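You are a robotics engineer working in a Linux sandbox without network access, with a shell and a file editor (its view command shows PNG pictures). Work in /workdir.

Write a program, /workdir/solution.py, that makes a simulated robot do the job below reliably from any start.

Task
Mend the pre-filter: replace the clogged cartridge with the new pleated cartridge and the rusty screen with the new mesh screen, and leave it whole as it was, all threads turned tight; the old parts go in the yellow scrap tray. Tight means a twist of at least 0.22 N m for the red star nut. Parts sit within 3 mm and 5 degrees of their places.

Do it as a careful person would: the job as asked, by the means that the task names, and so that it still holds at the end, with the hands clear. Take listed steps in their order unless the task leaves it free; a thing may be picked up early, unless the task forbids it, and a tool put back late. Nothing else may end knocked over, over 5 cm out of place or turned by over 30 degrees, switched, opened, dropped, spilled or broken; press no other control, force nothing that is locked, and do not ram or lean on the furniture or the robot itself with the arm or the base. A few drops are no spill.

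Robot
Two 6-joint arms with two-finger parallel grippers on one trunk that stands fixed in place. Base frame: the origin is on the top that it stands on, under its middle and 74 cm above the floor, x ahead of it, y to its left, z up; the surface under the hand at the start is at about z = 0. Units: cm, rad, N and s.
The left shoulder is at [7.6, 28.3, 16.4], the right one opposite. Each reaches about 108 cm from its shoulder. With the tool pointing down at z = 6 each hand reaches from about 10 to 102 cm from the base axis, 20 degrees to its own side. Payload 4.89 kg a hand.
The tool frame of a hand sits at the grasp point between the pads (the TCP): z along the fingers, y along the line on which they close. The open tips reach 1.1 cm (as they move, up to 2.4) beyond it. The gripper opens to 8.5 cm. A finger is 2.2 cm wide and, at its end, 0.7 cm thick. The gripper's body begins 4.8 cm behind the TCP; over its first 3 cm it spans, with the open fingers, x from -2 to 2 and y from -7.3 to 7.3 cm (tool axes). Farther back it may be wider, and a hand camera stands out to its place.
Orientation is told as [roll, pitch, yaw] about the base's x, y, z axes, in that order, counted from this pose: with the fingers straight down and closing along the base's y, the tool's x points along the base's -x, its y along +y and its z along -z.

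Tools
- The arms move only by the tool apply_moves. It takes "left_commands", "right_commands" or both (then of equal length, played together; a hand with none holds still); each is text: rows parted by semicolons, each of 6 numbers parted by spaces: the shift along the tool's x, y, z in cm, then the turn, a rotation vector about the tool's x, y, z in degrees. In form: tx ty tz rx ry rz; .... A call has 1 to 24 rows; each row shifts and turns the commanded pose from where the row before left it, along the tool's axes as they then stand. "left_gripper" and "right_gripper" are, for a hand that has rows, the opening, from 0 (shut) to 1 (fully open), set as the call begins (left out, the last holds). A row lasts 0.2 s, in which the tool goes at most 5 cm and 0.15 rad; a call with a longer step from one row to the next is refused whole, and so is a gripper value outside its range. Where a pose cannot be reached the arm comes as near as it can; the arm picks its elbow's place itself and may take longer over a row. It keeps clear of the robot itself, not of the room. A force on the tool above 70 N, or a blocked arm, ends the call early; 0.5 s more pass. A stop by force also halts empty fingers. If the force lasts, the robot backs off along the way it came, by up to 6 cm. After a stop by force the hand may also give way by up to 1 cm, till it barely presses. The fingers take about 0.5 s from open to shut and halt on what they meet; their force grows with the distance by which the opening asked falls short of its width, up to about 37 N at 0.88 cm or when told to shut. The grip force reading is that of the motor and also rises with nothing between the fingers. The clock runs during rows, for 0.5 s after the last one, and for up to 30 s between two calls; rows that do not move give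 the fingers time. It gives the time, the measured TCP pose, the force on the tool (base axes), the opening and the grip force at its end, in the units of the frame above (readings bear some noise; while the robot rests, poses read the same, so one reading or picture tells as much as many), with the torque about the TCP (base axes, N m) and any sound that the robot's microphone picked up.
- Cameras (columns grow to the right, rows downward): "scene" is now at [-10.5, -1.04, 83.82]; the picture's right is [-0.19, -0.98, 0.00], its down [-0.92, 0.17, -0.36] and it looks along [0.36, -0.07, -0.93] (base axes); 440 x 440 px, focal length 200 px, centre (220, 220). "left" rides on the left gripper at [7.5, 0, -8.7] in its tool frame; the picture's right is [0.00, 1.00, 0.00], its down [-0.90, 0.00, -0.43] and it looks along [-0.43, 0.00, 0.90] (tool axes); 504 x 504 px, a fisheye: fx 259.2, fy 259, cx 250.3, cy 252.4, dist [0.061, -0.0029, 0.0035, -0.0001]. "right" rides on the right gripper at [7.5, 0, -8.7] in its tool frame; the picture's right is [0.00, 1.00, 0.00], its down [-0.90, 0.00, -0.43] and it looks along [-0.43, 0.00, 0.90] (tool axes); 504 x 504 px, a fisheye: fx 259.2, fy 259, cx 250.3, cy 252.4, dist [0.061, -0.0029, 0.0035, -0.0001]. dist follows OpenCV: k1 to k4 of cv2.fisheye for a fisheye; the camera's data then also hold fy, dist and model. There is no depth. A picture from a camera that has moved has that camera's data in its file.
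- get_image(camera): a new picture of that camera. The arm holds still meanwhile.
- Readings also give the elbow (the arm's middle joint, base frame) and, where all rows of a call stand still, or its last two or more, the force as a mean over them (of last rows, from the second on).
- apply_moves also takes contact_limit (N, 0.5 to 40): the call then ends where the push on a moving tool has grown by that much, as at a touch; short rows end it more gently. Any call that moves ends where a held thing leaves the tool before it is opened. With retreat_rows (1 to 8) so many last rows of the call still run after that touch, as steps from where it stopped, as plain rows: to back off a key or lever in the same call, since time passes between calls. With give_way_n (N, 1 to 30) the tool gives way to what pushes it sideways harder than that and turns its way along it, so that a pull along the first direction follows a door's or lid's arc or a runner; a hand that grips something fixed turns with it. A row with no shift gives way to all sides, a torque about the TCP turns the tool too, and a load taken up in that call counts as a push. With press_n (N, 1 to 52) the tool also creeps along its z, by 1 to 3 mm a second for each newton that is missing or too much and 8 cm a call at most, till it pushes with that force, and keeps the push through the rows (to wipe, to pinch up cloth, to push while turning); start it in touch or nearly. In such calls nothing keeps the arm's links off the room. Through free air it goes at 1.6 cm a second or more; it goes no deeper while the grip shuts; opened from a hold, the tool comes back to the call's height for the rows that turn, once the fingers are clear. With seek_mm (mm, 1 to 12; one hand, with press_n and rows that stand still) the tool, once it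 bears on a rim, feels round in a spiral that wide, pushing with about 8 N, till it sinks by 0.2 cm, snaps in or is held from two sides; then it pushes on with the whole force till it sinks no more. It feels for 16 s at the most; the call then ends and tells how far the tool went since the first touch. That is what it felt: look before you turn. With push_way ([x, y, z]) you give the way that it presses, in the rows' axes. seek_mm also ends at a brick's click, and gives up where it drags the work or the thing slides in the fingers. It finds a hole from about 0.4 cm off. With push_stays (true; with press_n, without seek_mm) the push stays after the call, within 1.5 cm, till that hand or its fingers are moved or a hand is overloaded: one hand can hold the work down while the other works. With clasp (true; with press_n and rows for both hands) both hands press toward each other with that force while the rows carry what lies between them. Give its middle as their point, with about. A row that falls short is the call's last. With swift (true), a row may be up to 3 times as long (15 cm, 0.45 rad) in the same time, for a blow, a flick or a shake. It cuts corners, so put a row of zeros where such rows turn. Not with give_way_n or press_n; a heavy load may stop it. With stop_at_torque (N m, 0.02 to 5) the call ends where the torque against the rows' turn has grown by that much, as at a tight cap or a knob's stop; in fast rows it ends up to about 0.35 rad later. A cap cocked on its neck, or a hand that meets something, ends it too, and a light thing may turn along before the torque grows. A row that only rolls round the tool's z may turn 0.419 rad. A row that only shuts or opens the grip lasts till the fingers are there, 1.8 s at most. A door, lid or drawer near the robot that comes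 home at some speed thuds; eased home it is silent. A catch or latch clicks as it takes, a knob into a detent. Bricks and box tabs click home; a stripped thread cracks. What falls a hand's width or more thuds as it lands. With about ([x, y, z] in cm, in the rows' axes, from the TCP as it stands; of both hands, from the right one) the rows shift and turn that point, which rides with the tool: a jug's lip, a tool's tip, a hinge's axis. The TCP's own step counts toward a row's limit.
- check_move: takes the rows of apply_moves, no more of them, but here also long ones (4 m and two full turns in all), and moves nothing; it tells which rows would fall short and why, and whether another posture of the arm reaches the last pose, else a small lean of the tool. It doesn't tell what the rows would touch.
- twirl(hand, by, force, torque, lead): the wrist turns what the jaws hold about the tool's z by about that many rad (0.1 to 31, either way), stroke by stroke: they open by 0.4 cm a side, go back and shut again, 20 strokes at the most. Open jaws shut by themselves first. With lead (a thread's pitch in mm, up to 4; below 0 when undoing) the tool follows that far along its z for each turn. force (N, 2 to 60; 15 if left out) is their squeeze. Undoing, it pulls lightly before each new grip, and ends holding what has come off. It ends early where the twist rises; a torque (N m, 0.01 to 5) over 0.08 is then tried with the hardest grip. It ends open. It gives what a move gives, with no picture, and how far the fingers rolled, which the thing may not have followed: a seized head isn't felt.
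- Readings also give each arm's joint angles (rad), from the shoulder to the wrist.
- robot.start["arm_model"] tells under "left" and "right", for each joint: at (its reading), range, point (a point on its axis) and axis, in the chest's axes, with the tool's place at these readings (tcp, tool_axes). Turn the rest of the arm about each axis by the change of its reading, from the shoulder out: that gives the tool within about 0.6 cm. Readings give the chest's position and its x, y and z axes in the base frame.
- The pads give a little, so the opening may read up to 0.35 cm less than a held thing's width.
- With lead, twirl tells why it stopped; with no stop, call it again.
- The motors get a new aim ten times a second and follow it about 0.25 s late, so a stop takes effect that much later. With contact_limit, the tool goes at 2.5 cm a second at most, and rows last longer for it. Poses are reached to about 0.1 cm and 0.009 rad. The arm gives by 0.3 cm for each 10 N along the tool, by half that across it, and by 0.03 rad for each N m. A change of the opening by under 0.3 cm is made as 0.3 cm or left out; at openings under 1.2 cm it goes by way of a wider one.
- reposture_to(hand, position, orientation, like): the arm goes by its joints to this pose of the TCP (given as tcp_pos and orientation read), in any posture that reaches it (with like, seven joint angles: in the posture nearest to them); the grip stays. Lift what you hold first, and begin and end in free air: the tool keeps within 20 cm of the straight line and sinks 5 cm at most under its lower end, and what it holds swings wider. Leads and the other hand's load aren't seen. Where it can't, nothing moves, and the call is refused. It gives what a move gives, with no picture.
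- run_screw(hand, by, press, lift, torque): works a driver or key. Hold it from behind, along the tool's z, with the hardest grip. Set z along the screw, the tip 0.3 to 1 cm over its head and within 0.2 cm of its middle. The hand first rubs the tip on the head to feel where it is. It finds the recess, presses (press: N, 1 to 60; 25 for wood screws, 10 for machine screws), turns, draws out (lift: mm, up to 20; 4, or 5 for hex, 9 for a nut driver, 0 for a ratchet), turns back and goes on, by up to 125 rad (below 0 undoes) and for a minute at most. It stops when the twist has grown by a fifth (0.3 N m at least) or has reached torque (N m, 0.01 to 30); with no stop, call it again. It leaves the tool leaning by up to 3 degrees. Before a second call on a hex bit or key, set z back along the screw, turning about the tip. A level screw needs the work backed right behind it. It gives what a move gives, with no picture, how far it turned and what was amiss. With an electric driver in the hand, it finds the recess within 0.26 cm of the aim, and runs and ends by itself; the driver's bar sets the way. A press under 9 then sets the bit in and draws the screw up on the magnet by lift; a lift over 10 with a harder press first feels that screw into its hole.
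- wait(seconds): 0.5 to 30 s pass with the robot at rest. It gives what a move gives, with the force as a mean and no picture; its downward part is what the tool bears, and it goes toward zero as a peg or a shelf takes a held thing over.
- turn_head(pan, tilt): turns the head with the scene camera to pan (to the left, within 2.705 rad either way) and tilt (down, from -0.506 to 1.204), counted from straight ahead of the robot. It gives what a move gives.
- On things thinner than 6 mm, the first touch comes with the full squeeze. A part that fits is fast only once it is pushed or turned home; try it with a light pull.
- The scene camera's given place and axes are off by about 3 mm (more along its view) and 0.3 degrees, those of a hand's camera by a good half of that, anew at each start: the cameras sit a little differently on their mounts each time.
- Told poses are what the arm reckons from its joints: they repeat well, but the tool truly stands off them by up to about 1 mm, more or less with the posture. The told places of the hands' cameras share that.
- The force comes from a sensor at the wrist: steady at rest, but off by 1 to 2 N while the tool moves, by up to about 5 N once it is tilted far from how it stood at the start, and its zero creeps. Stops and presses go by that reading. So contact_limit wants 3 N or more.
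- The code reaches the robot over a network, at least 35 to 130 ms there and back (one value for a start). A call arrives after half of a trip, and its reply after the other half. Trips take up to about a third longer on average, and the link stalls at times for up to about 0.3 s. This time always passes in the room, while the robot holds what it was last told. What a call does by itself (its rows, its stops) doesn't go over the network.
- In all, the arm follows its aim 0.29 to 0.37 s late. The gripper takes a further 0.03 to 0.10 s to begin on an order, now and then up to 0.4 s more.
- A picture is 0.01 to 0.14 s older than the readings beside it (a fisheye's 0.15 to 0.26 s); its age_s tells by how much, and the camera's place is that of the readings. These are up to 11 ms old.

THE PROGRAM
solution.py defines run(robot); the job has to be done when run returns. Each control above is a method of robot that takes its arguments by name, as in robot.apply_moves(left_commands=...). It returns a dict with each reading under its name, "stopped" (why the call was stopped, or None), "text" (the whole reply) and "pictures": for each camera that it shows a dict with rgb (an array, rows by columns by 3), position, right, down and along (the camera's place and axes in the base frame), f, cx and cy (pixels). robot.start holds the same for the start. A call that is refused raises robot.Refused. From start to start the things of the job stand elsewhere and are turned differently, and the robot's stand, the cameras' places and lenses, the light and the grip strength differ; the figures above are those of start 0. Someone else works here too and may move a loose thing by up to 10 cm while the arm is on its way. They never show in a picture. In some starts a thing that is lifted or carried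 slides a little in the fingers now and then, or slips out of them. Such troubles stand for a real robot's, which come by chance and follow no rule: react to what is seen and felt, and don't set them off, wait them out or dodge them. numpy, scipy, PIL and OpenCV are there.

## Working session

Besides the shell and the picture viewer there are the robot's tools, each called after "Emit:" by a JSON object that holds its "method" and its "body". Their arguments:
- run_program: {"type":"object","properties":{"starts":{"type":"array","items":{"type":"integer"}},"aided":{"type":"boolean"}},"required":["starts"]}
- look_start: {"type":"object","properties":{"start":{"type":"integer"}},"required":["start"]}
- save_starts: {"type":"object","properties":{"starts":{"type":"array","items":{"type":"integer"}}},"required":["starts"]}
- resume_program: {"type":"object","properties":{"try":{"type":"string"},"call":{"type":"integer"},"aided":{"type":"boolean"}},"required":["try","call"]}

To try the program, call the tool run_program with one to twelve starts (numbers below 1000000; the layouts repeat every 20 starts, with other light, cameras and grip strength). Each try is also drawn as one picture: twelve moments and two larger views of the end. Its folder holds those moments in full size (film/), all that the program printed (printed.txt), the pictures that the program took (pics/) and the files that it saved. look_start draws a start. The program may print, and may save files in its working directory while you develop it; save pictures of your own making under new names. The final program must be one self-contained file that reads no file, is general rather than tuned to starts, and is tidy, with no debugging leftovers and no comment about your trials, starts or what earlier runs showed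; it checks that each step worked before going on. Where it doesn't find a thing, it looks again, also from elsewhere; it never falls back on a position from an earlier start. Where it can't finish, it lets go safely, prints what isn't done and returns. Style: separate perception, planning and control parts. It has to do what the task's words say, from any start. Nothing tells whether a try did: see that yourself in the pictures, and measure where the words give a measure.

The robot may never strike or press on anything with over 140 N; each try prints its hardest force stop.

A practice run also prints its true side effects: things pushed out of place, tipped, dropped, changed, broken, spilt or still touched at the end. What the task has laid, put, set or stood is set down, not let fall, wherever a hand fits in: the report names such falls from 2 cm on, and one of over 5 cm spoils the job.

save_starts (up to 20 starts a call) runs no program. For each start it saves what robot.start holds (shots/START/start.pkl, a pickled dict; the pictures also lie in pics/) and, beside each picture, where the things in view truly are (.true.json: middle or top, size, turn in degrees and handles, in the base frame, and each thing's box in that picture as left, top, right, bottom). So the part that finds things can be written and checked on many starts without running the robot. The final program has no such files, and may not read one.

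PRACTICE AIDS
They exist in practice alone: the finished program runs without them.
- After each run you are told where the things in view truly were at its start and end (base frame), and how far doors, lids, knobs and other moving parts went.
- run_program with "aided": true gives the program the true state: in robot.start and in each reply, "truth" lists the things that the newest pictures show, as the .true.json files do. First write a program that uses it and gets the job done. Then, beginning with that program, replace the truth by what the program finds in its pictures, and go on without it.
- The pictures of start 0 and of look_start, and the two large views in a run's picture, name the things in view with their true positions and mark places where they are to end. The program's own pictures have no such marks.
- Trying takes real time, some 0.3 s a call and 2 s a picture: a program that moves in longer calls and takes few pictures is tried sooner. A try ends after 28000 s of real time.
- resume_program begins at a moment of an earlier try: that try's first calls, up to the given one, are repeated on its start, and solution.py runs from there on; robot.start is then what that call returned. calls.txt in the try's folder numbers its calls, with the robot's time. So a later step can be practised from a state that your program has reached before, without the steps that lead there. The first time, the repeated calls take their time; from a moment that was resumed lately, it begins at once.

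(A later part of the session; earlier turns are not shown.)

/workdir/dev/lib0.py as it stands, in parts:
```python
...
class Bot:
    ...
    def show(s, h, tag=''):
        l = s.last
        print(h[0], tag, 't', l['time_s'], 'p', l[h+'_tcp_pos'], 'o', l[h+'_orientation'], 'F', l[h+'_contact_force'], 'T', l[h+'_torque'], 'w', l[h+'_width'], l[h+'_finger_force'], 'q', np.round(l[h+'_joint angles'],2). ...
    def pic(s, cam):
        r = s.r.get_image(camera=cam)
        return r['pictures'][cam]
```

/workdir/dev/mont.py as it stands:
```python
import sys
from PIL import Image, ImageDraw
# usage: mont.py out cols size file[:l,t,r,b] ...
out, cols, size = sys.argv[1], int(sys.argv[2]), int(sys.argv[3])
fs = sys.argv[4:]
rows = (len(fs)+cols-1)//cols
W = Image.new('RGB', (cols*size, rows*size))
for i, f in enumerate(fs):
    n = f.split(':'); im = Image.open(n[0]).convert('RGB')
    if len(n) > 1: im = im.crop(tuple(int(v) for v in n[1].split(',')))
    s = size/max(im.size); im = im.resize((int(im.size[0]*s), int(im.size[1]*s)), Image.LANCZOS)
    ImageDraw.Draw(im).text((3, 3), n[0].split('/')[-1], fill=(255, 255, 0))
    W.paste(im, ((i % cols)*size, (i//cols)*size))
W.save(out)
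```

Emit:
{"method": "run_program", "body": {"starts": [0], "aided": true}}

```text
start 0: the program ran to its end; ended at 149 s after 48 calls; force stops 0; side effects: none; picture: runs/004_start0/film.png
truly, at the start (base frame, cm): pleated cartridge middle [29.0, 24.7, 3.1], turned -138.0 degrees; mesh screen middle [10.0, 22.1, 2.9], turned 160.0 degrees; clear sight dome middle [17.0, 0.5, 9.9], turned -90.0 degrees; red star nut middle [17.0, 0.5, 17.2], turned -90.0 degrees; clogged cartridge middle [17.0, 0.5, 7.4], turned -90.0 degrees; rusty screen middle [17.0, 0.5, 12.4], turned -90.0 degrees; scrap tray top [17.0, -19.0, 1.0], turned -90.0 degrees; pre-filter leaflet middle [49.2, 2.1, 13.3], turned -88.0 degrees
truly, at the end (base frame, cm): pleated cartridge middle [29.0, 24.7, 3.1], turned -138.0 degrees; mesh screen middle [10.0, 22.1, 2.9], turned 160.0 degrees; clear sight dome middle [17.0, 0.5, 10.0], turned -90.0 degrees; black sealing collar middle [17.0, 0.5, 15.8], turned -90.0 degrees; red star nut middle [17.0, 0.5, 17.6], turned -91.0 degrees; clogged cartridge middle [17.0, 0.5, 7.4], turned -90.0 degrees; rusty screen middle [17.0, 0.5, 12.4], turned -90.0 degrees; scrap tray top [17.0, -19.0, 1.0], turned -90.0 degrees; brass pre-filter head middle [17.0, 0.5, 9.2], turned -90.0 degrees; blue service board middle [17.0, 0.5, 0.3], turned -90.0 degrees; yellow scrap tray middle [17.0, -19.0, 2.1], turned -90.0 degrees; pre-filter leaflet middle [49.2, 2.1, 13.3], turned -88.0 degrees
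-1.571] F [-0.4, -0.4, 0.3] T [0.04, -0.05, -0.01] w 8.49 0.7 q [0.64, -0.1, 0.0, 2.66, 2.56, 1.57, -0.93] 
l move [20. 15. 25.] t 51.4 p [19.99, 14.86, 24.96] o [0.0, 0.002, -1.569] F [-0.3, -0.3, -0.4] T [0.04, -0.05, -0.02] w 8.49 0.0 q [0.64, -0.53, 0.0, 2.2, 1.67, 1.57, -0.93] 
l move [17.   0.5 25. ] t 52.9 p [16.92, 0.56, 24.96] o [0.0, 0.007, -1.571] F [-0.1, 0.4, 0.1] T [-0.05, -0.03, -0.01] w 8.49 0.1 q [1.0, -0.17, 0.0, 1.98, 1.8, 1.57, -0.57] 
l move [17.   0.5 18.9] t 54.2 p [17.02, 0.42, 18.9] o [0.003, -0.004, -1.57] F [-0.2, -0.3, -0.5] T [0.04, -0.03, 0.02] w 5.59 0.0 q [1.0, -0.12, 0.0, 2.1, 1.98, 1.57, -0.57] 
l move [17.   0.5 18.9] t 55.1 p [17.04, 0.49, 18.92] o [-0.004, -0.003, -1.571] F [-0.6, -0.2, 0.1] T [0.03, -0.09, 0.02] w 5.59 0.0 q [0.99, -0.12, 0.0, 2.1, 1.98, 1.57, -0.58] 
time_s: 80.9 None [('stopped', None), ('time_s', 80.9), ('chest position', [0.01, 0.0, 16.39]), ('chest axes', [[1.0, 0.0, 0.0], [0.0, 1.0, 0.0], [0.0, 0.0, 1.0]]), ('head pan, tilt', [-0.187, 1.201]), ('fingers rolled', -6.283), ('strokes', 3), ('pictures', {})]
l twirl t 80.9 p [17.04, 0.52, 19.04] o [-0.005, 0.002, 1.567] F [-0.1, 0.1, -0.3] T [-0.01, -0.03, 0.0] w 5.36 0.1 q [1.0, -0.13, 0.0, 2.1, 1.98, 1.57, 2.56] 
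[{'name': 'red star nut', 'centre': [17.0, 0.5, 17.3], 'size': [3.6, 3.6, 1.8], 'yaw': -90.0, 'tilt': 0, 'foot_top_z': [16.4, 18.2]}]
time_s: 114.8 None [('stopped', None), ('time_s', 114.8), ('chest position', [0.01, 0.0, 16.39]), ('chest axes', [[1.0, 0.0, 0.0], [0.0, 1.0, 0.0], [0.0, 0.0, 1.0]]), ('head pan, tilt', [-0.187, 1.201]), ('fingers rolled', -6.283), ('strokes', 3), ('pictures', {})]
l twirl t 114.8 p [17.06, 0.5, 19.15] o [0.006, -0.002, 1.569] F [-0.3, 0.1, 0.0] T [0.0, -0.06, -0.01] w 5.36 0.1 q [0.99, -0.12, 0.0, 2.09, 1.96, 1.57, 2.56] 
[{'name': 'red star nut', 'centre': [17.0, 0.5, 17.4], 'size': [3.6, 3.6, 1.8], 'yaw': -91.0, 'tilt': 0, 'foot_top_z': [16.5, 18.3]}]
time_s: 149.0 None [('stopped', None), ('time_s', 149.0), ('chest position', [0.01, 0.0, 16.39]), ('chest axes', [[1.0, 0.0, 0.0], [0.0, 1.0, 0.0], [0.0, 0.0, 1.0]]), ('head pan, tilt', [-0.187, 1.201]), ('fingers rolled', -6.283), ('strokes', 3), ('pictures', {})]
l twirl t 149.0 p [17.01, 0.49, 19.27] o [-0.005, 0.002, 1.562] F [-0.1, -0.2, -0.4] T [0.03, -0.02, -0.01] w 5.36 0.1 q [1.0, -0.13, 0.0, 2.09, 1.97, 1.57, 2.56] 
[{'name': 'red star nut', 'centre': [17.0, 0.5, 17.6], 'size': [3.6, 3.6, 1.8], 'yaw': -91.0, 'tilt': 0, 'foot_top_z': [16.7, 18.5]}]
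```

```bash
cd /workdir/runs/004_start0; head -32 printed.txt | sed 's/ q .*\]//' | cut -c1-190; ls pics | grep png; cd /workdir; P=runs/004_start0/pics; python3 dev/mont.py v/a.png 2 600 $(ls $P/*.png | sed -n 4,7p)
```

```text
r move [ 35. -40.  42.] t 2.3 p [35.04, -39.98, 41.98] o [0.005, -0.005, 1.047] F [0.9, 0.8, -1.0] T [-0.12, 0.14, 0.0] w 8.51 0.0 
r move [ 32. -27.  16.] t 4.9 p [31.98, -27.19, 15.87] o [0.007, -0.609, 2.091] F [1.0, -0.9, -1.3] T [0.18, 0.18, 0.04] w 8.51 0.1 
l move [25. 15. 38.] t 7.5 p [25.0, 15.08, 38.02] o [0.0, -0.002, 0.002] F [0.1, 0.3, -0.3] T [-0.03, 0.02, -0.01] w 8.51 0.1 
l move [22. 12. 20.] t 10.7 p [21.94, 11.99, 20.02] o [-0.007, 0.003, -1.574] F [0.4, 0.2, 0.5] T [-0.01, 0.05, 0.01] w 8.51 0.1 
l wait t 11.8 p [21.94, 11.99, 20.02] o [-0.005, 0.002, -1.571] F [0.3, 0.1, 0.4] T [0.0, 0.05, 0.01] w 8.51 0.0 
l wait t 12.9 p [21.94, 11.99, 20.02] o [-0.005, 0.002, -1.571] F [0.4, 0.2, 0.3] T [-0.02, 0.06, 0.02] w 8.51 0.0 
l wait t 13.9 p [21.94, 11.99, 20.02] o [-0.005, 0.002, -1.571] F [0.3, 0.3, 0.6] T [-0.03, 0.04, 0.02] w 8.51 0.1 
l grip 1.00 t 14.9 p [21.94, 11.99, 20.02] o [-0.005, 0.002, -1.571] F [0.3, 0.2, 0.2] T [-0.01, 0.04, 0.01] w 8.51 0.1 
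l grip 1.00 t 15.8 p [21.94, 11.99, 20.02] o [-0.005, 0.002, -1.571] F [0.0, 0.3, 0.4] T [-0.04, 0.0, 0.01] w 8.51 0.0 
l move [22. 12. 20.] t 16.8 p [22.04, 11.96, 20.02] o [0.004, 0.0, -1.571] F [0.1, 0.4, 0.2] T [-0.06, 0.0, 0.01] w 8.51 0.1 
l move [22. 12. 20.] t 17.7 p [21.94, 11.97, 19.91] o [0.004, 0.0, -1.571] F [-0.3, 0.2, 0.4] T [-0.02, -0.07, 0.01] w 8.51 0.1 
l move [22. 12. 20.] t 18.6 p [22.05, 12.07, 19.99] o [-0.007, 0.002, -1.571] F [-0.2, 0.0, 0.2] T [0.01, -0.04, 0.0] w 8.51 0.0 
l move [22. 12. 20.] t 19.6 p [22.05, 11.96, 20.01] o [0.004, 0.0, -1.571] F [-0.2, -0.2, 0.0] T [0.03, -0.03, 0.0] w 8.51 0.1 
l x+.03 t 20.5 p [22.03, 11.96, 20.01] o [0.002, 0.0, -1.571] F [0.0, -0.3, -0.1] T [0.05, -0.01, -0.01] w 8.51 0.2 
l x+.03 t 21.4 p [21.92, 12.06, 20.1] o [0.002, 0.0, -1.571] F [0.1, -0.4, -0.3] T [0.08, 0.02, 0.0] w 8.51 0.1 
l x+.03 t 22.4 p [21.94, 12.04, 20.09] o [0.002, 0.0, -1.571] F [0.0, -0.4, -0.3] T [0.07, -0.01, 0.0] w 8.51 0.1 
l x+.03 t 23.3 p [21.94, 12.04, 20.09] o [0.002, 0.0, -1.571] F [0.0, -0.4, -0.1] T [0.07, 0.0, -0.01] w 8.51 0.1 
l move [20.  15.   4.5] t 24.8 p [20.0, 14.99, 4.44] o [-0.002, -0.003, -1.573] F [-0.3, 0.1, 0.4] T [0.0, -0.04, 0.01] w 0.0 29.7 
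l move [20.  15.   0.5] t 27.3 p [20.05, 14.95, 3.02] o [0.0, -0.003, -1.573] F [0.0, 0.1, 0.8] T [0.0, 0.01, 0.02] w 0.0 29.0 STOP stopped in row 9 (left hand): the force on the tool change
l wait t 28.4 p [20.05, 14.95, 3.02] o [0.0, -0.003, -1.573] F [0.1, 0.1, 0.9] T [-0.01, 0.01, 0.02] w 0.0 29.4 
l move [20.  15.   4.5] t 29.3 p [20.02, 15.09, 4.52] o [0.0, -0.003, -1.573] F [-0.2, 0.2, -0.3] T [-0.02, -0.03, -0.02] w 2.6 0.0 
l move [20.  15.   0.5] t 31.9 p [20.05, 15.06, 3.02] o [0.0, -0.002, -1.571] F [-0.2, 0.5, 0.9] T [-0.01, -0.03, 0.01] w 2.6 0.1 STOP stopped in row 10 (left hand): the force on the tool ch
l wait t 33.0 p [20.05, 15.06, 3.02] o [0.002, -0.002, -1.571] F [-0.2, 0.3, 0.6] T [-0.01, -0.02, 0.02] w 2.6 0.1 
l move [20.  15.   4.5] t 34.6 p [19.88, 15.01, 4.45] o [0.002, -0.002, -1.571] F [0.0, -0.1, -0.3] T [0.03, -0.01, 0.0] w 4.39 0.0 
l move [20.  15.   0.5] t 37.3 p [20.04, 14.96, 2.82] o [0.002, 0.007, -1.571] F [0.4, 0.1, 0.5] T [-0.06, 0.05, 0.02] w 4.39 0.1 STOP stopped in row 11 (left hand): the force on the tool ch
l wait t 38.4 p [20.03, 14.96, 2.82] o [0.002, 0.007, -1.569] F [0.4, 0.1, 0.2] T [-0.07, 0.04, 0.03] w 4.39 0.1 
l move [20.  15.   4.5] t 39.3 p [19.97, 15.0, 4.54] o [0.0, -0.002, -1.569] F [-0.3, -0.7, -0.3] T [0.1, -0.05, -0.01] w 5.59 0.0 
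l move [20.  15.   0.5] t 42.4 p [20.0, 15.04, 2.63] o [0.0, -0.002, -1.569] F [-0.2, -0.3, 1.0] T [0.02, -0.04, 0.02] w 5.59 0.1 STOP stopped in row 12 (left hand): the force on the tool ch
l wait t 43.5 p [20.01, 15.04, 2.63] o [0.0, -0.002, -1.569] F [-0.2, -0.2, 0.8] T [0.02, -0.02, 0.02] w 5.59 0.1 
l move [20.  15.   4.5] t 44.4 p [19.99, 14.96, 4.53] o [-0.007, 0.0, -1.569] F [0.0, 0.0, -0.5] T [0.0, -0.02, -0.02] w 8.49 0.0 
l move [20.  15.   0.5] t 48.4 p [19.99, 15.0, 1.73] o [0.0, 0.0, -1.569] F [-0.4, -0.5, 0.6] T [0.05, -0.05, -0.01] w 8.49 0.1 STOP stopped in row 17 (left hand): the force on the tool chan
l wait t 49.5 p [20.0, 15.01, 1.74] o [0.0, -0.002, -1.571] F [-0.4, -0.4, 0.3] T [0.04, -0.05, -0.01] w 8.49 0.7 
000_left.png
000_right.png
000_scene.png
043_left.png
047_left.png
048_right.png
051_left.png
052_right.png
055_left.png
056_right.png
059_left.png
060_right.png
```

View /workdir/v/a.png

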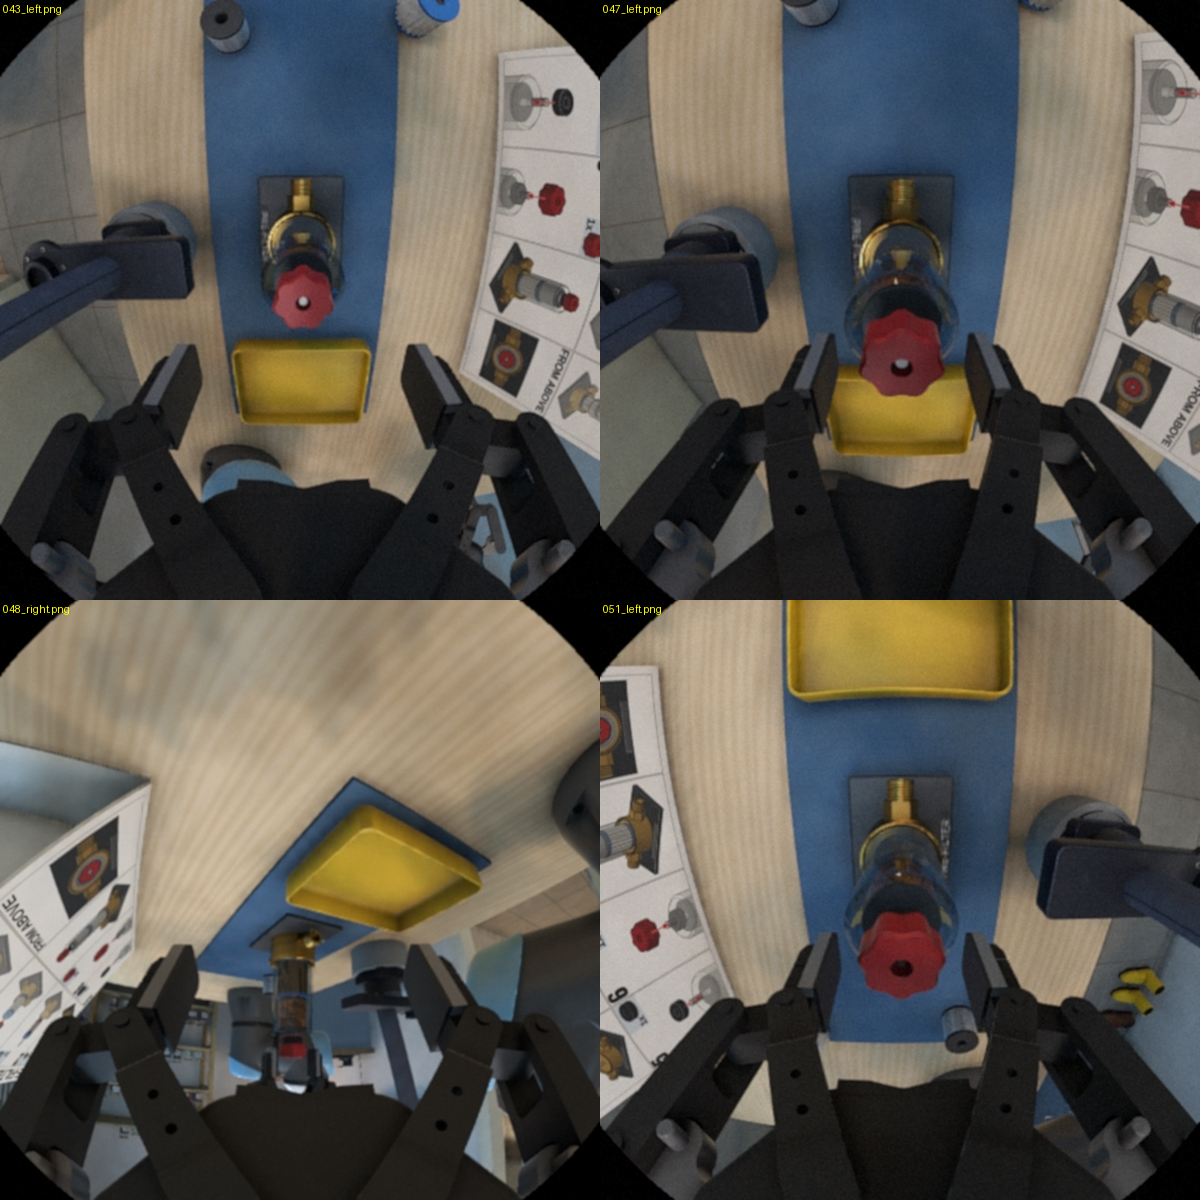

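```bash
cd /workdir/dev && cat >> lib0.py <<'EOF'
def truth(b, key, cam='scene'):
    r = b.r.get_image(camera=cam)
    print('  TRUTH', [(t['name'], t.get('centre'), t['yaw'], t.get('tilt')) for t in r['truth'] if any(k in t['name'] for k in key.split())])
def extra(l):
    print('  ', {k:v for k,v in l.items() if not k.startswith(('left_','right_','chest','head')) and k not in('text','truth','pictures')})
EOF
cat > e4.py <<'EOF'
def run(robot):
    b = Bot(robot); h='left'
    for i in range(5):
        t0=time.time()
        b.last=robot.twirl(hand=h,by=-12.56,force=20,lead=-1.25); extra(b.last); b.show(h,'twirl')
        print('real',time.time()-t0)
        truth(b,'nut collar dome',h)
        if b.last['left_finger_force']>3: break
    b.pic('right')
EOF
cat lib0.py e4.py > ../solution.py
```

```text
(no output)
```

Emit:
{"method": "resume_program", "body": {"try": "004_start0", "call": 48, "aided": true}}

```text
start 0: the program ran to its end; ended at 259 s after 5 calls; force stops 0; side effects: prefilter nut is still touched; picture: runs/005_start0/film.png
truly, at the start (base frame, cm): pleated cartridge middle [29.0, 24.7, 3.1], turned -138.0 degrees; mesh screen middle [10.0, 22.1, 2.9], turned 160.0 degrees; clear sight dome middle [17.0, 0.5, 9.9], turned -90.0 degrees; red star nut middle [17.0, 0.5, 17.2], turned -90.0 degrees; clogged cartridge middle [17.0, 0.5, 7.4], turned -90.0 degrees; rusty screen middle [17.0, 0.5, 12.4], turned -90.0 degrees; scrap tray top [17.0, -19.0, 1.0], turned -90.0 degrees; pre-filter leaflet middle [49.2, 2.1, 13.3], turned -88.0 degrees
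truly, at the end (base frame, cm): mesh screen middle [10.0, 22.1, 2.9], turned 160.0 degrees; clear sight dome middle [17.0, 0.5, 10.0], turned -90.0 degrees; black sealing collar middle [17.0, 0.5, 15.8], turned -90.0 degrees; red star nut middle [17.0, 0.5, 18.5], turned 87.0 degrees; clogged cartridge middle [17.0, 0.5, 7.4], turned -90.0 degrees; rusty screen middle [17.0, 0.5, 12.4], turned -90.0 degrees; scrap tray top [17.0, -19.0, 1.0], turned -90.0 degrees; brass pre-filter head middle [17.0, 0.5, 9.2], turned -90.0 degrees; blue service board middle [17.0, 0.5, 0.3], turned -90.0 degrees; yellow scrap tray middle [17.0, -19.0, 2.1], turned -90.0 degrees; pre-filter leaflet middle [49.2, 2.1, 13.3], turned -88.0 degrees
   {'stopped': None, 'time_s': 213.1, 'fingers rolled': -12.566, 'strokes': 5}
l twirl t 213.1 p [17.07, 0.55, 19.54] o [0.0, 0.0, 1.558] F [0.2, -0.5, -0.4] T [0.07, 0.04, 0.0] w 5.36 0.0 q [0.99, -0.13, 0.0, 2.09, 1.96, 1.57, 2.55] 
real 148.0849277973175
  TRUTH [('clear sight dome', [17.0, 0.5, 10.0], -90.0, 0), ('black sealing collar', [17.0, 0.5, 15.8], -90.0, 0), ('red star nut', [17.0, 0.5, 17.8], -92.0, 0)]
   {'stopped': 'it has come off its thread and is still held', 'time_s': 258.8, 'fingers rolled': -9.425, 'strokes': 4}
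l twirl t 258.8 p [17.06, 0.47, 20.17] o [0.0, 0.002, 1.557] F [0.3, -0.9, 0.0] T [0.12, 0.03, -0.01] w 3.61 36.7 q [0.99, -0.14, 0.0, 2.08, 1.94, 1.57, 2.55] STOP it has come off its thread and is still held
real 106.71038866043091
  TRUTH [('clear sight dome', [17.0, 0.5, 10.0], -90.0, 0), ('black sealing collar', [17.0, 0.5, 15.8], -90.0, 0), ('red star nut', [17.0, 0.5, 18.5], 87.0, 0)]
```

```bash
cd /workdir/dev && cat > lib1.py <<'EOF'
import numpy as np, time, pickle
from scipy.spatial.transform import Rotation as Rot
R0 = np.diag([-1., 1., -1.]); UP=np.array([0,0,1.])
def rot_of(o): return Rot.from_euler('xyz', o).as_matrix() @ R0
def tool(heading, lean=0):
    return Rot.from_euler('yz', [lean, heading], degrees=True).as_matrix() @ R0
def reach(w): return np.sqrt(5.71**2-(3.76-(8.5-w)/2)**2)-3.25
class Hand:
    def __init__(s, robot, side):
        s.r, s.side = robot, side
        s.take(robot.start, True)
        Q = s.R @ R0.T
        s.heading = np.degrees(np.arctan2(-Q[0,1], Q[1,1]))
    def take(s, rep, reset):
        s.last = rep; g = lambda k: rep[s.side+'_'+k]
        s.p, s.R = np.array(g('tcp_pos')), rot_of(g('orientation'))
        s.F, s.T, s.w, s.gf, s.q = np.array(g('contact_force')), np.array(g('torque')), g('width'), g('finger_force'), np.array(g('joint angles'))
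        if reset: s.pc, s.Rc = s.p.copy(), s.R.copy()
    def play(s, poses, grip=None, tag='', **kw):
        for i in range(0, len(poses), 24):
            rows=[]
            for p,R in poses[i:i+24]:
                rows.append(np.r_[s.Rc.T@(p-s.pc), np.degrees(Rot.from_matrix(s.Rc.T@R).as_rotvec())]); s.pc,s.Rc=p,R
            a = {s.side+'_commands': ';'.join(' '.join('%.4f' % v for v in r) for r in rows)}
            if grip is not None: a[s.side+'_gripper'] = min(1,grip/8.5)
            rep = s.r.apply_moves(**a, **kw)
            want=s.pc
            s.take(rep, bool(rep['stopped']) or 'press_n' in kw)
            if rep['stopped']: break
        s.show(tag+' err %s'%np.round(s.p-want,2))
        return rep['stopped']
    def line(s, p0,R0_, p, R, step=4.5, ang=0.14):
        rv = Rot.from_matrix(R0_.T @ R).as_rotvec()
        if np.hypot(rv[0],rv[1])<1e-4 and np.linalg.norm(p-p0)<1e-6: ang=0.4
        n = max(1, int(np.ceil(max(np.linalg.norm(p-p0)/step, np.linalg.norm(rv)/ang))))
        return [(p0+(p-p0)*(i+1)/n, R0_ @ Rot.from_rotvec(rv*(i+1)/n).as_matrix()) for i in range(n)]
    def move(s, *way, grip=None, step=4.5, tag='move', **kw):
        poses=[]; p0,Q0=s.pc,s.Rc
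        for p,R in way:
            p=np.array(p,float); R=Q0 if R is None else R
            poses+=s.line(p0,Q0,p,R,step); p0,Q0=p,R
        return s.play(poses, grip, tag, **kw)
    def grip(s, w): return s.play([(s.pc,s.Rc)], w, 'grip %.2f'%w)
    def show(s, tag=''):
        l = s.last; h=s.side
        print(h[0], 't%.1f'%l['time_s'], tag, 'p', l[h+'_tcp_pos'], 'o', l[h+'_orientation'], 'F', l[h+'_contact_force'], 'T', l[h+'_torque'], 'w', s.w, s.gf, 'q7', s.q[6], 'STOP ' + str(l['stopped']) if l['stopped'] else '', {k:v for k,v in l.items() if not k.startswith(('left','right','chest','head')) and k not in('text','truth','pictures','stopped','time_s')} or '')
SHOTS=[]
def snap(robot, cam, tag, key=''):
    r = robot.get_image(camera=cam)
    SHOTS.append(dict(tag=tag, cam=cam, pic=r['pictures'][cam], truth=r.get('truth'), read={k:v for k,v in r.items() if k.startswith(('left','right'))}))
    pickle.dump(SHOTS, open('shots.pkl','wb'))
    tr={t['name']:t for t in r.get('truth',[])}
    if key: print('  TRUTH',tag, [(n, t.get('centre'), t['yaw'], t.get('tilt')) for n,t in tr.items() if any(k in n for k in key.split())])
    return tr
EOF
cat > e5.py <<'EOF'
def run(robot):
    t0=time.time()
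    L,R=Hand(robot,'left'),Hand(robot,'right')
    R.move(([38,-42,42],tool(0)))
    L.move(([L.p[0],L.p[1],38],None),([26,20,36],tool(0)))
    tr=snap(robot,'left','survey','pleated mesh')
    for name,hgt,dia in (('mesh screen',4.5,4.0),('pleated cartridge',5.5,4.4)):
        if name not in tr: continue
        c=np.array(tr[name]['centre'])
        L.move(([c[0],c[1],24],tool(-45)),([c[0],c[1],13],None),grip=6.5)
        t2=snap(robot,'left','hover '+name,'pleated mesh'); tr.update(t2)
        if np.linalg.norm(np.array(tr[name]['centre'])-c)>0.3:
            print('MOVED',name,c,tr[name]['centre'],L.last['time_s']); c=np.array(tr[name]['centre'])
            L.move(([c[0],c[1],13],None))
        z=c[2]+hgt/2-0.3
        L.move(([c[0],c[1],z],None),step=3); L.grip(0)
        for k in range(2):
            L.move(([c[0],c[1],z+6],None))
            L.move(([c[0],c[1],24],None),([24,14,24],None),([c[0],c[1],24],None),([c[0],c[1],z+3],None))
            t2=snap(robot,'left','held '+name,name)
            if L.w<2: print('LOST',name); break
        L.move(([c[0],c[1],z-0.5],None),step=0.5,contact_limit=5); L.grip(6.5)
        L.move(([c[0],c[1],24],None))
    print('real',time.time()-t0)
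EOF
cat lib1.py e5.py > ../solution.py
```

```text
(no output)
```

Emit:
{"method": "run_program", "body": {"starts": [1,2,3,4,5,6,7,8,9,10,11,12], "aided": true}}

```text
start 1: the program ran to its end; ended at 40 s after 26 calls; force stops 0; side effects: none; picture: runs/006_start1/film.png
truly, at the start (base frame, cm): pleated cartridge middle [10.1, 23.6, 3.4], turned 62.0 degrees; mesh screen middle [22.3, 25.6, 2.9], turned 178.0 degrees; clear sight dome middle [17.0, 5.5, 9.9], turned -90.0 degrees; black sealing collar middle [17.0, 5.5, 15.8], turned -90.0 degrees; red star nut middle [17.0, 5.5, 17.2], turned -90.0 degrees; clogged cartridge middle [17.0, 5.5, 7.4], turned -90.0 degrees; rusty screen middle [17.0, 5.5, 12.4], turned -90.0 degrees; scrap tray top [17.0, -14.0, 1.0], turned -90.0 degrees; pre-filter leaflet middle [49.0, 5.9, 13.3], turned -95.0 degrees
truly, at the end (base frame, cm): pleated cartridge middle [10.1, 23.6, 3.3], turned 62.0 degrees; mesh screen middle [22.3, 25.7, 2.9], turned -180.0 degrees; clear sight dome middle [17.0, 5.5, 9.9], turned -90.0 degrees; black sealing collar middle [17.0, 5.5, 15.8], turned -90.0 degrees; red star nut middle [17.0, 5.5, 17.2], turned -90.0 degrees; clogged cartridge middle [17.0, 5.5, 7.3], turned -90.0 degrees; rusty screen middle [17.0, 5.5, 12.3], turned -90.0 degrees; scrap tray top [17.0, -14.0, 1.0], turned -90.0 degrees; brass pre-filter head middle [17.0, 5.5, 9.1], turned -90.0 degrees; blue service board middle [17.0, 5.5, 0.3], turned -90.0 degrees
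-0.11, 0.02] w 3.88 37.3 q7 -0.618  
  TRUTH held mesh screen [('mesh screen', [22.4, 25.6, 5.9], 180.0, 1), ('rusty screen', [17.0, 5.5, 12.4], -90.0, 0)]
l t16.4 move err [ 0.03  0.05 -0.03] p [22.33, 25.65, 10.82] o [0.0, -0.002, -0.786] F [0.1, 0.9, -1.2] T [-0.12, 0.01, 0.0] w 3.88 36.6 q7 -0.618  
l t19.7 move err [ 0.04  0.01 -0.02] p [22.34, 25.61, 7.83] o [0.002, -0.003, -0.784] F [0.0, 0.8, 0.2] T [-0.11, -0.02, 0.04] w 3.84 37.1 q7 -0.618  
  TRUTH held mesh screen [('mesh screen', [22.3, 25.7, 5.8], -180.0, 0), ('rusty screen', [17.0, 5.5, 12.4], -90.0, 0)]
l t22.1 move err [0.03 0.03 0.49] p [22.33, 25.63, 4.84] o [0.0, -0.004, -0.785] F [-0.2, 0.7, 2.6] T [-0.08, 0.08, 0.0] w 3.84 36.6 q7 -0.618  
l t23.3 grip 6.50 err [0.04 0.01 0.39] p [22.34, 25.61, 4.74] o [0.0, -0.004, -0.785] F [0.5, 0.9, -0.6] T [-0.13, 0.06, 0.01] w 6.56 0.1 q7 -0.618  
l t25.1 move err [0.   0.02 0.37] p [22.3, 25.62, 24.37] o [0.002, -0.005, -0.785] F [0.2, 1.1, -1.4] T [-0.16, 0.02, 0.01] w 6.56 0.1 q7 -0.618  
l t27.0 move err [0.04 0.06 2.12] p [10.14, 23.66, 15.12] o [0.0, -0.004, -0.785] F [0.1, 1.2, 0.0] T [-0.17, -0.01, 0.0] w 6.56 0.1 q7 -0.23  
  TRUTH hover pleated cartridge [('pleated cartridge', [10.1, 23.6, 3.3], 62.0, 0), ('mesh screen', [22.3, 25.7, 2.9], -180.0, 0)]
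l t28.0 move err [0.05 0.06 9.24] p [10.15, 23.66, 15.09] o [0.0, -0.004, -0.785] F [0.4, 1.3, 0.0] T [-0.2, 0.02, 0.01] w 6.56 0.1 q7 -0.23  
l t29.5 grip 0.00 err [0.05 0.06 9.23] p [10.15, 23.66, 15.08] o [0.0, -0.004, -0.785] F [0.2, 0.8, -0.2] T [-0.12, 0.0, 0.01] w 0.0 26.9 q7 -0.23  
l t30.6 move err [0.   0.06 9.23] p [10.1, 23.66, 21.08] o [0.0, -0.004, -0.785] F [0.7, 1.3, -0.3] T [-0.17, 0.08, 0.01] w 0.0 26.8 q7 -0.229  
l t34.3 move err [0.09 0.01 9.21] p [10.19, 23.61, 18.06] o [0.0, -0.002, -0.785] F [0.5, 0.6, 0.1] T [-0.09, 0.07, 0.0] w 0.0 26.7 q7 -0.23  
  TRUTH held pleated cartridge [('pleated cartridge', [10.1, 23.6, 3.3], 62.0, 0), ('clogged cartridge', [17.0, 5.5, 7.3], -90.0, 0)]
LOST pleated cartridge
l t36.8 move err [0.06 0.01 9.8 ] p [10.16, 23.61, 15.15] o [0.0, -0.004, -0.785] F [-0.5, 1.2, 0.1] T [-0.18, -0.08, 0.02] w 0.0 27.0 q7 -0.23  
l t38.1 grip 6.50 err [0.06 0.01 9.79] p [10.16, 23.61, 15.14] o [0.0, -0.004, -0.785] F [-0.5, 1.2, -0.1] T [-0.19, -0.08, 0.01] w 6.56 0.0 q7 -0.23  
l t39.8 move err [0.09 0.06 9.74] p [10.19, 23.66, 33.74] o [0.0, -0.005, -0.785] F [-0.2, 0.5, -1.2] T [-0.06, -0.04, -0.01] w 6.56 0.0 q7 -0.234  
real 52.99867582321167

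start 2: the program ran to its end; ended at 35 s after 23 calls; force stops 0; side effects: none; picture: runs/006_start2/film.png
truly, at the start (base frame, cm): pleated cartridge middle [28.1, 22.7, 3.2], turned 70.0 degrees; mesh screen middle [10.4, 24.6, 2.9], turned 147.0 degrees; clear sight dome middle [17.0, 0.5, 9.9], turned -90.0 degrees; black sealing collar middle [17.0, 0.5, 15.8], turned -90.0 degrees; red star nut middle [17.0, 0.5, 17.2], turned -90.0 degrees; clogged cartridge middle [17.0, 0.5, 7.4], turned -90.0 degrees; rusty screen middle [17.0, 0.5, 12.4], turned -90.0 degrees; scrap tray top [17.0, -19.0, 1.0], turned -90.0 degrees; pre-filter leaflet middle [48.1, 5.3, 13.3], turned -91.0 degrees
truly, at the end (base frame, cm): pleated cartridge middle [28.1, 22.7, 3.2], turned 70.0 degrees; mesh screen middle [10.4, 24.6, 2.9], turned 147.0 degrees; clear sight dome middle [17.0, 0.5, 9.9], turned -90.0 degrees; black sealing collar middle [17.0, 0.5, 15.8], turned -90.0 degrees; red star nut middle [17.0, 0.5, 17.2], turned -90.0 degrees; clogged cartridge middle [17.0, 0.5, 7.4], turned -90.0 degrees; rusty screen middle [17.0, 0.5, 12.4], turned -90.0 degrees; scrap tray top [17.0, -19.0, 1.0], turned -90.0 degrees; pre-filter leaflet middle [48.1, 5.3, 13.3], turned -91.0 degrees; brass pre-filter head middle [17.0, 0.5, 9.2], turned -90.0 degrees; blue service board middle [17.0, 0.5, 0.3], turned -90.0 degrees
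, 15.58] o [0.0, -0.002, -0.787] F [-0.1, -0.5, 0.4] T [0.06, -0.01, 0.01] w 0.0 30.6 q7 -0.302  
l t10.7 move err [-0.04 -0.06 10.78] p [10.36, 24.54, 21.63] o [0.0, -0.004, -0.787] F [0.0, -0.4, 0.0] T [0.06, 0.01, -0.01] w 0.0 30.8 q7 -0.302  
l t14.4 move err [-0.05 -0.06 10.76] p [10.35, 24.54, 18.61] o [0.0, -0.002, -0.787] F [0.2, 0.0, 0.1] T [-0.01, 0.03, 0.01] w 0.0 30.2 q7 -0.302  
  TRUTH held mesh screen [('mesh screen', [10.4, 24.6, 2.9], 147.0, 0), ('rusty screen', [17.0, 0.5, 12.4], -90.0, 0)]
LOST mesh screen
l t16.8 move err [ 0.   -0.05 11.15] p [10.4, 24.55, 15.5] o [0.0, -0.002, -0.787] F [0.0, -0.7, 0.1] T [0.09, 0.0, 0.02] w 0.0 30.7 q7 -0.304  
l t18.1 grip 6.50 err [ 0.   -0.05 11.15] p [10.4, 24.55, 15.5] o [0.0, -0.002, -0.787] F [-0.2, -0.7, 0.1] T [0.08, -0.02, 0.02] w 6.51 0.0 q7 -0.304  
l t19.9 move err [-0.06 -0.04 11.22] p [10.34, 24.56, 35.22] o [0.0, -0.004, -0.787] F [-0.1, 0.5, -0.1] T [-0.06, -0.02, -0.01] w 6.51 0.0 q7 -0.302  
l t22.0 move err [ 0.000e+00 -1.000e-02  1.122e+01] p [28.1, 22.69, 24.22] o [0.0, -0.002, -0.787] F [0.0, 0.4, 0.3] T [-0.05, 0.0, 0.03] w 6.51 0.0 q7 -0.545  
  TRUTH hover pleated cartridge [('pleated cartridge', [28.1, 22.7, 3.2], 70.0, 13), ('mesh screen', [10.4, 24.6, 2.9], 147.0, 0)]
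l t23.5 move err [-0.1  -0.03 11.19] p [28.0, 22.67, 16.84] o [0.0, -0.002, -0.787] F [0.1, -0.5, 0.6] T [0.07, 0.02, 0.02] w 6.51 0.1 q7 -0.543  
l t24.8 grip 0.00 err [-0.09 -0.03 11.2 ] p [28.01, 22.67, 16.85] o [0.0, -0.002, -0.787] F [0.1, -0.2, 0.5] T [0.04, 0.02, 0.03] w 0.0 30.6 q7 -0.543  
l t25.9 move err [ 0.   -0.02 11.17] p [28.1, 22.68, 22.82] o [0.0, -0.004, -0.787] F [-0.1, -0.3, 0.1] T [0.04, -0.01, -0.01] w 0.0 30.5 q7 -0.543  
l t29.2 move err [-0.08  0.   11.25] p [28.02, 22.7, 19.9] o [-0.002, 0.0, -0.787] F [0.2, -0.2, 0.6] T [0.02, 0.03, 0.01] w 0.0 31.0 q7 -0.545  
  TRUTH held pleated cartridge [('pleated cartridge', [28.1, 22.7, 3.2], 70.0, 13), ('clogged cartridge', [17.0, 0.5, 7.4], -90.0, 0)]
LOST pleated cartridge
l t31.5 move err [-0.03  0.   11.23] p [28.07, 22.7, 16.38] o [0.0, -0.002, -0.787] F [-0.3, 0.3, 0.3] T [-0.03, -0.03, 0.01] w 0.0 31.2 q7 -0.545  
l t32.8 grip 6.50 err [-0.04  0.   11.23] p [28.06, 22.7, 16.38] o [0.0, -0.002, -0.787] F [0.1, 0.2, 0.2] T [-0.03, 0.01, 0.01] w 6.55 0.1 q7 -0.545  
l t34.5 move err [-0.05  0.03 11.2 ] p [28.05, 22.73, 35.2] o [0.0, -0.004, -0.787] F [-0.2, -0.3, -0.4] T [0.01, -0.02, 0.0] w 6.55 0.1 q7 -0.545  
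real 40.17292523384094

start 3: the program ran to its end; ended at 41 s after 26 calls; force stops 0; side effects: none; picture: runs/006_start3/film.png
truly, at the start (base frame, cm): pleated cartridge middle [12.1, 21.3, 3.4], turned -164.0 degrees; mesh screen middle [10.2, 11.3, 2.9], turned -126.0 degrees; clear sight dome middle [17.0, 0.5, 9.9], turned -90.0 degrees; red star nut middle [17.0, 0.5, 17.2], turned -90.0 degrees; clogged cartridge middle [17.0, 0.5, 7.4], turned -90.0 degrees; rusty screen middle [17.0, 0.5, 12.4], turned -90.0 degrees; scrap tray top [17.0, -19.0, 1.0], turned -90.0 degrees; pre-filter leaflet middle [49.6, 10.3, 13.3], turned -103.0 degrees
truly, at the end (base frame, cm): pleated cartridge middle [12.1, 21.3, 3.3], turned -164.0 degrees; mesh screen middle [10.2, 11.3, 2.9], turned -126.0 degrees; clear sight dome middle [17.0, 0.5, 9.9], turned -90.0 degrees; black sealing collar middle [17.0, 0.5, 15.8], turned -90.0 degrees; red star nut middle [17.0, 0.5, 17.2], turned -90.0 degrees; clogged cartridge middle [17.0, 0.5, 7.3], turned -90.0 degrees; rusty screen middle [17.0, 0.5, 12.3], turned -90.0 degrees; scrap tray top [17.0, -19.0, 1.0], turned -90.0 degrees; brass pre-filter head middle [17.0, 0.5, 9.1], turned -90.0 degrees; blue service board middle [17.0, 0.5, 0.3], turned -90.0 degrees; pre-filter leaflet middle [49.6, 10.3, 13.3], turned -103.0 degrees
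01] p [10.21, 11.31, 7.84] o [0.0, -0.002, -0.785] F [-0.2, 0.5, 0.0] T [-0.07, -0.03, 0.0] w 3.97 36.4 q7 0.202  
  TRUTH held mesh screen [('mesh screen', [10.2, 11.3, 5.9], -126.0, 0), ('rusty screen', [17.0, 0.5, 12.3], -90.0, 0)]
l t23.2 move err [ 0.03 -0.01  0.46] p [10.23, 11.29, 4.81] o [0.0, -0.002, -0.784] F [-0.1, 0.2, 0.3] T [-0.03, -0.04, -0.01] w 3.97 36.0 q7 0.202 STOP stopped in row 8 (left hand): the force on the tool changed by as much as was asked; the commanded pose now lies on the row's line, as far along as the tool got {'stopped in row 8 (left hand)': "the force on the tool changed by as much as was asked; the commanded pose now lies on the row's line, as far along as the tool got"}
l t24.3 grip 6.50 err [ 0.    0.01 -0.01] p [10.23, 11.3, 4.8] o [0.0, -0.002, -0.785] F [-0.2, 0.3, -0.5] T [-0.04, -0.02, 0.0] w 6.53 0.1 q7 0.202  
l t26.0 move err [0.03 0.08 0.01] p [10.23, 11.38, 24.01] o [0.0, -0.003, -0.784] F [-0.1, 0.8, -0.5] T [-0.1, 0.0, -0.01] w 6.53 0.0 q7 0.201  
l t28.0 move err [-0.03  0.11  0.01] p [12.07, 21.41, 13.01] o [0.0, 0.003, -0.785] F [0.4, 0.2, 0.0] T [-0.02, 0.07, 0.0] w 6.53 0.0 q7 -0.175  
  TRUTH hover pleated cartridge [('pleated cartridge', [12.1, 21.3, 3.3], -164.0, 0), ('mesh screen', [10.2, 11.3, 2.9], -126.0, 0)]
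l t29.0 move err [0.02 0.08 5.36] p [12.12, 21.38, 11.21] o [0.0, 0.002, -0.785] F [0.4, -0.3, 0.1] T [0.05, 0.06, 0.01] w 6.53 0.0 q7 -0.175  
l t30.4 grip 0.00 err [0.02 0.08 5.36] p [12.12, 21.38, 11.21] o [0.0, 0.002, -0.785] F [0.3, -0.5, -0.1] T [0.07, 0.06, 0.01] w 0.0 29.3 q7 -0.175  
l t31.5 move err [-0.02  0.11  5.36] p [12.08, 21.41, 17.21] o [0.0, 0.0, -0.785] F [0.1, -0.3, -0.3] T [0.04, 0.02, -0.02] w 0.0 28.8 q7 -0.175  
l t35.3 move err [-0.01  0.1   5.37] p [12.09, 21.4, 14.22] o [0.0, 0.003, -0.785] F [-0.5, -0.2, -0.5] T [0.02, -0.06, 0.0] w 0.0 28.7 q7 -0.175  
  TRUTH held pleated cartridge [('pleated cartridge', [12.1, 21.3, 3.3], -164.0, 0), ('clogged cartridge', [17.0, 0.5, 7.3], -90.0, 0)]
LOST pleated cartridge
l t37.7 move err [0.02 0.03 5.84] p [12.12, 21.33, 11.19] o [0.0, 0.002, -0.785] F [0.0, 0.2, -0.2] T [-0.03, 0.01, 0.0] w 0.0 29.3 q7 -0.173  
l t39.1 grip 6.50 err [0.02 0.03 5.83] p [12.12, 21.33, 11.18] o [0.0, 0.002, -0.785] F [0.0, 0.0, -0.4] T [0.0, 0.01, 0.0] w 6.56 0.1 q7 -0.173  
l t40.8 move err [0.07 0.04 5.85] p [12.17, 21.34, 29.85] o [0.0, -0.001, -0.786] F [0.0, 0.0, -0.8] T [0.01, 0.01, -0.02] w 6.56 0.0 q7 -0.175  
real 54.024784088134766

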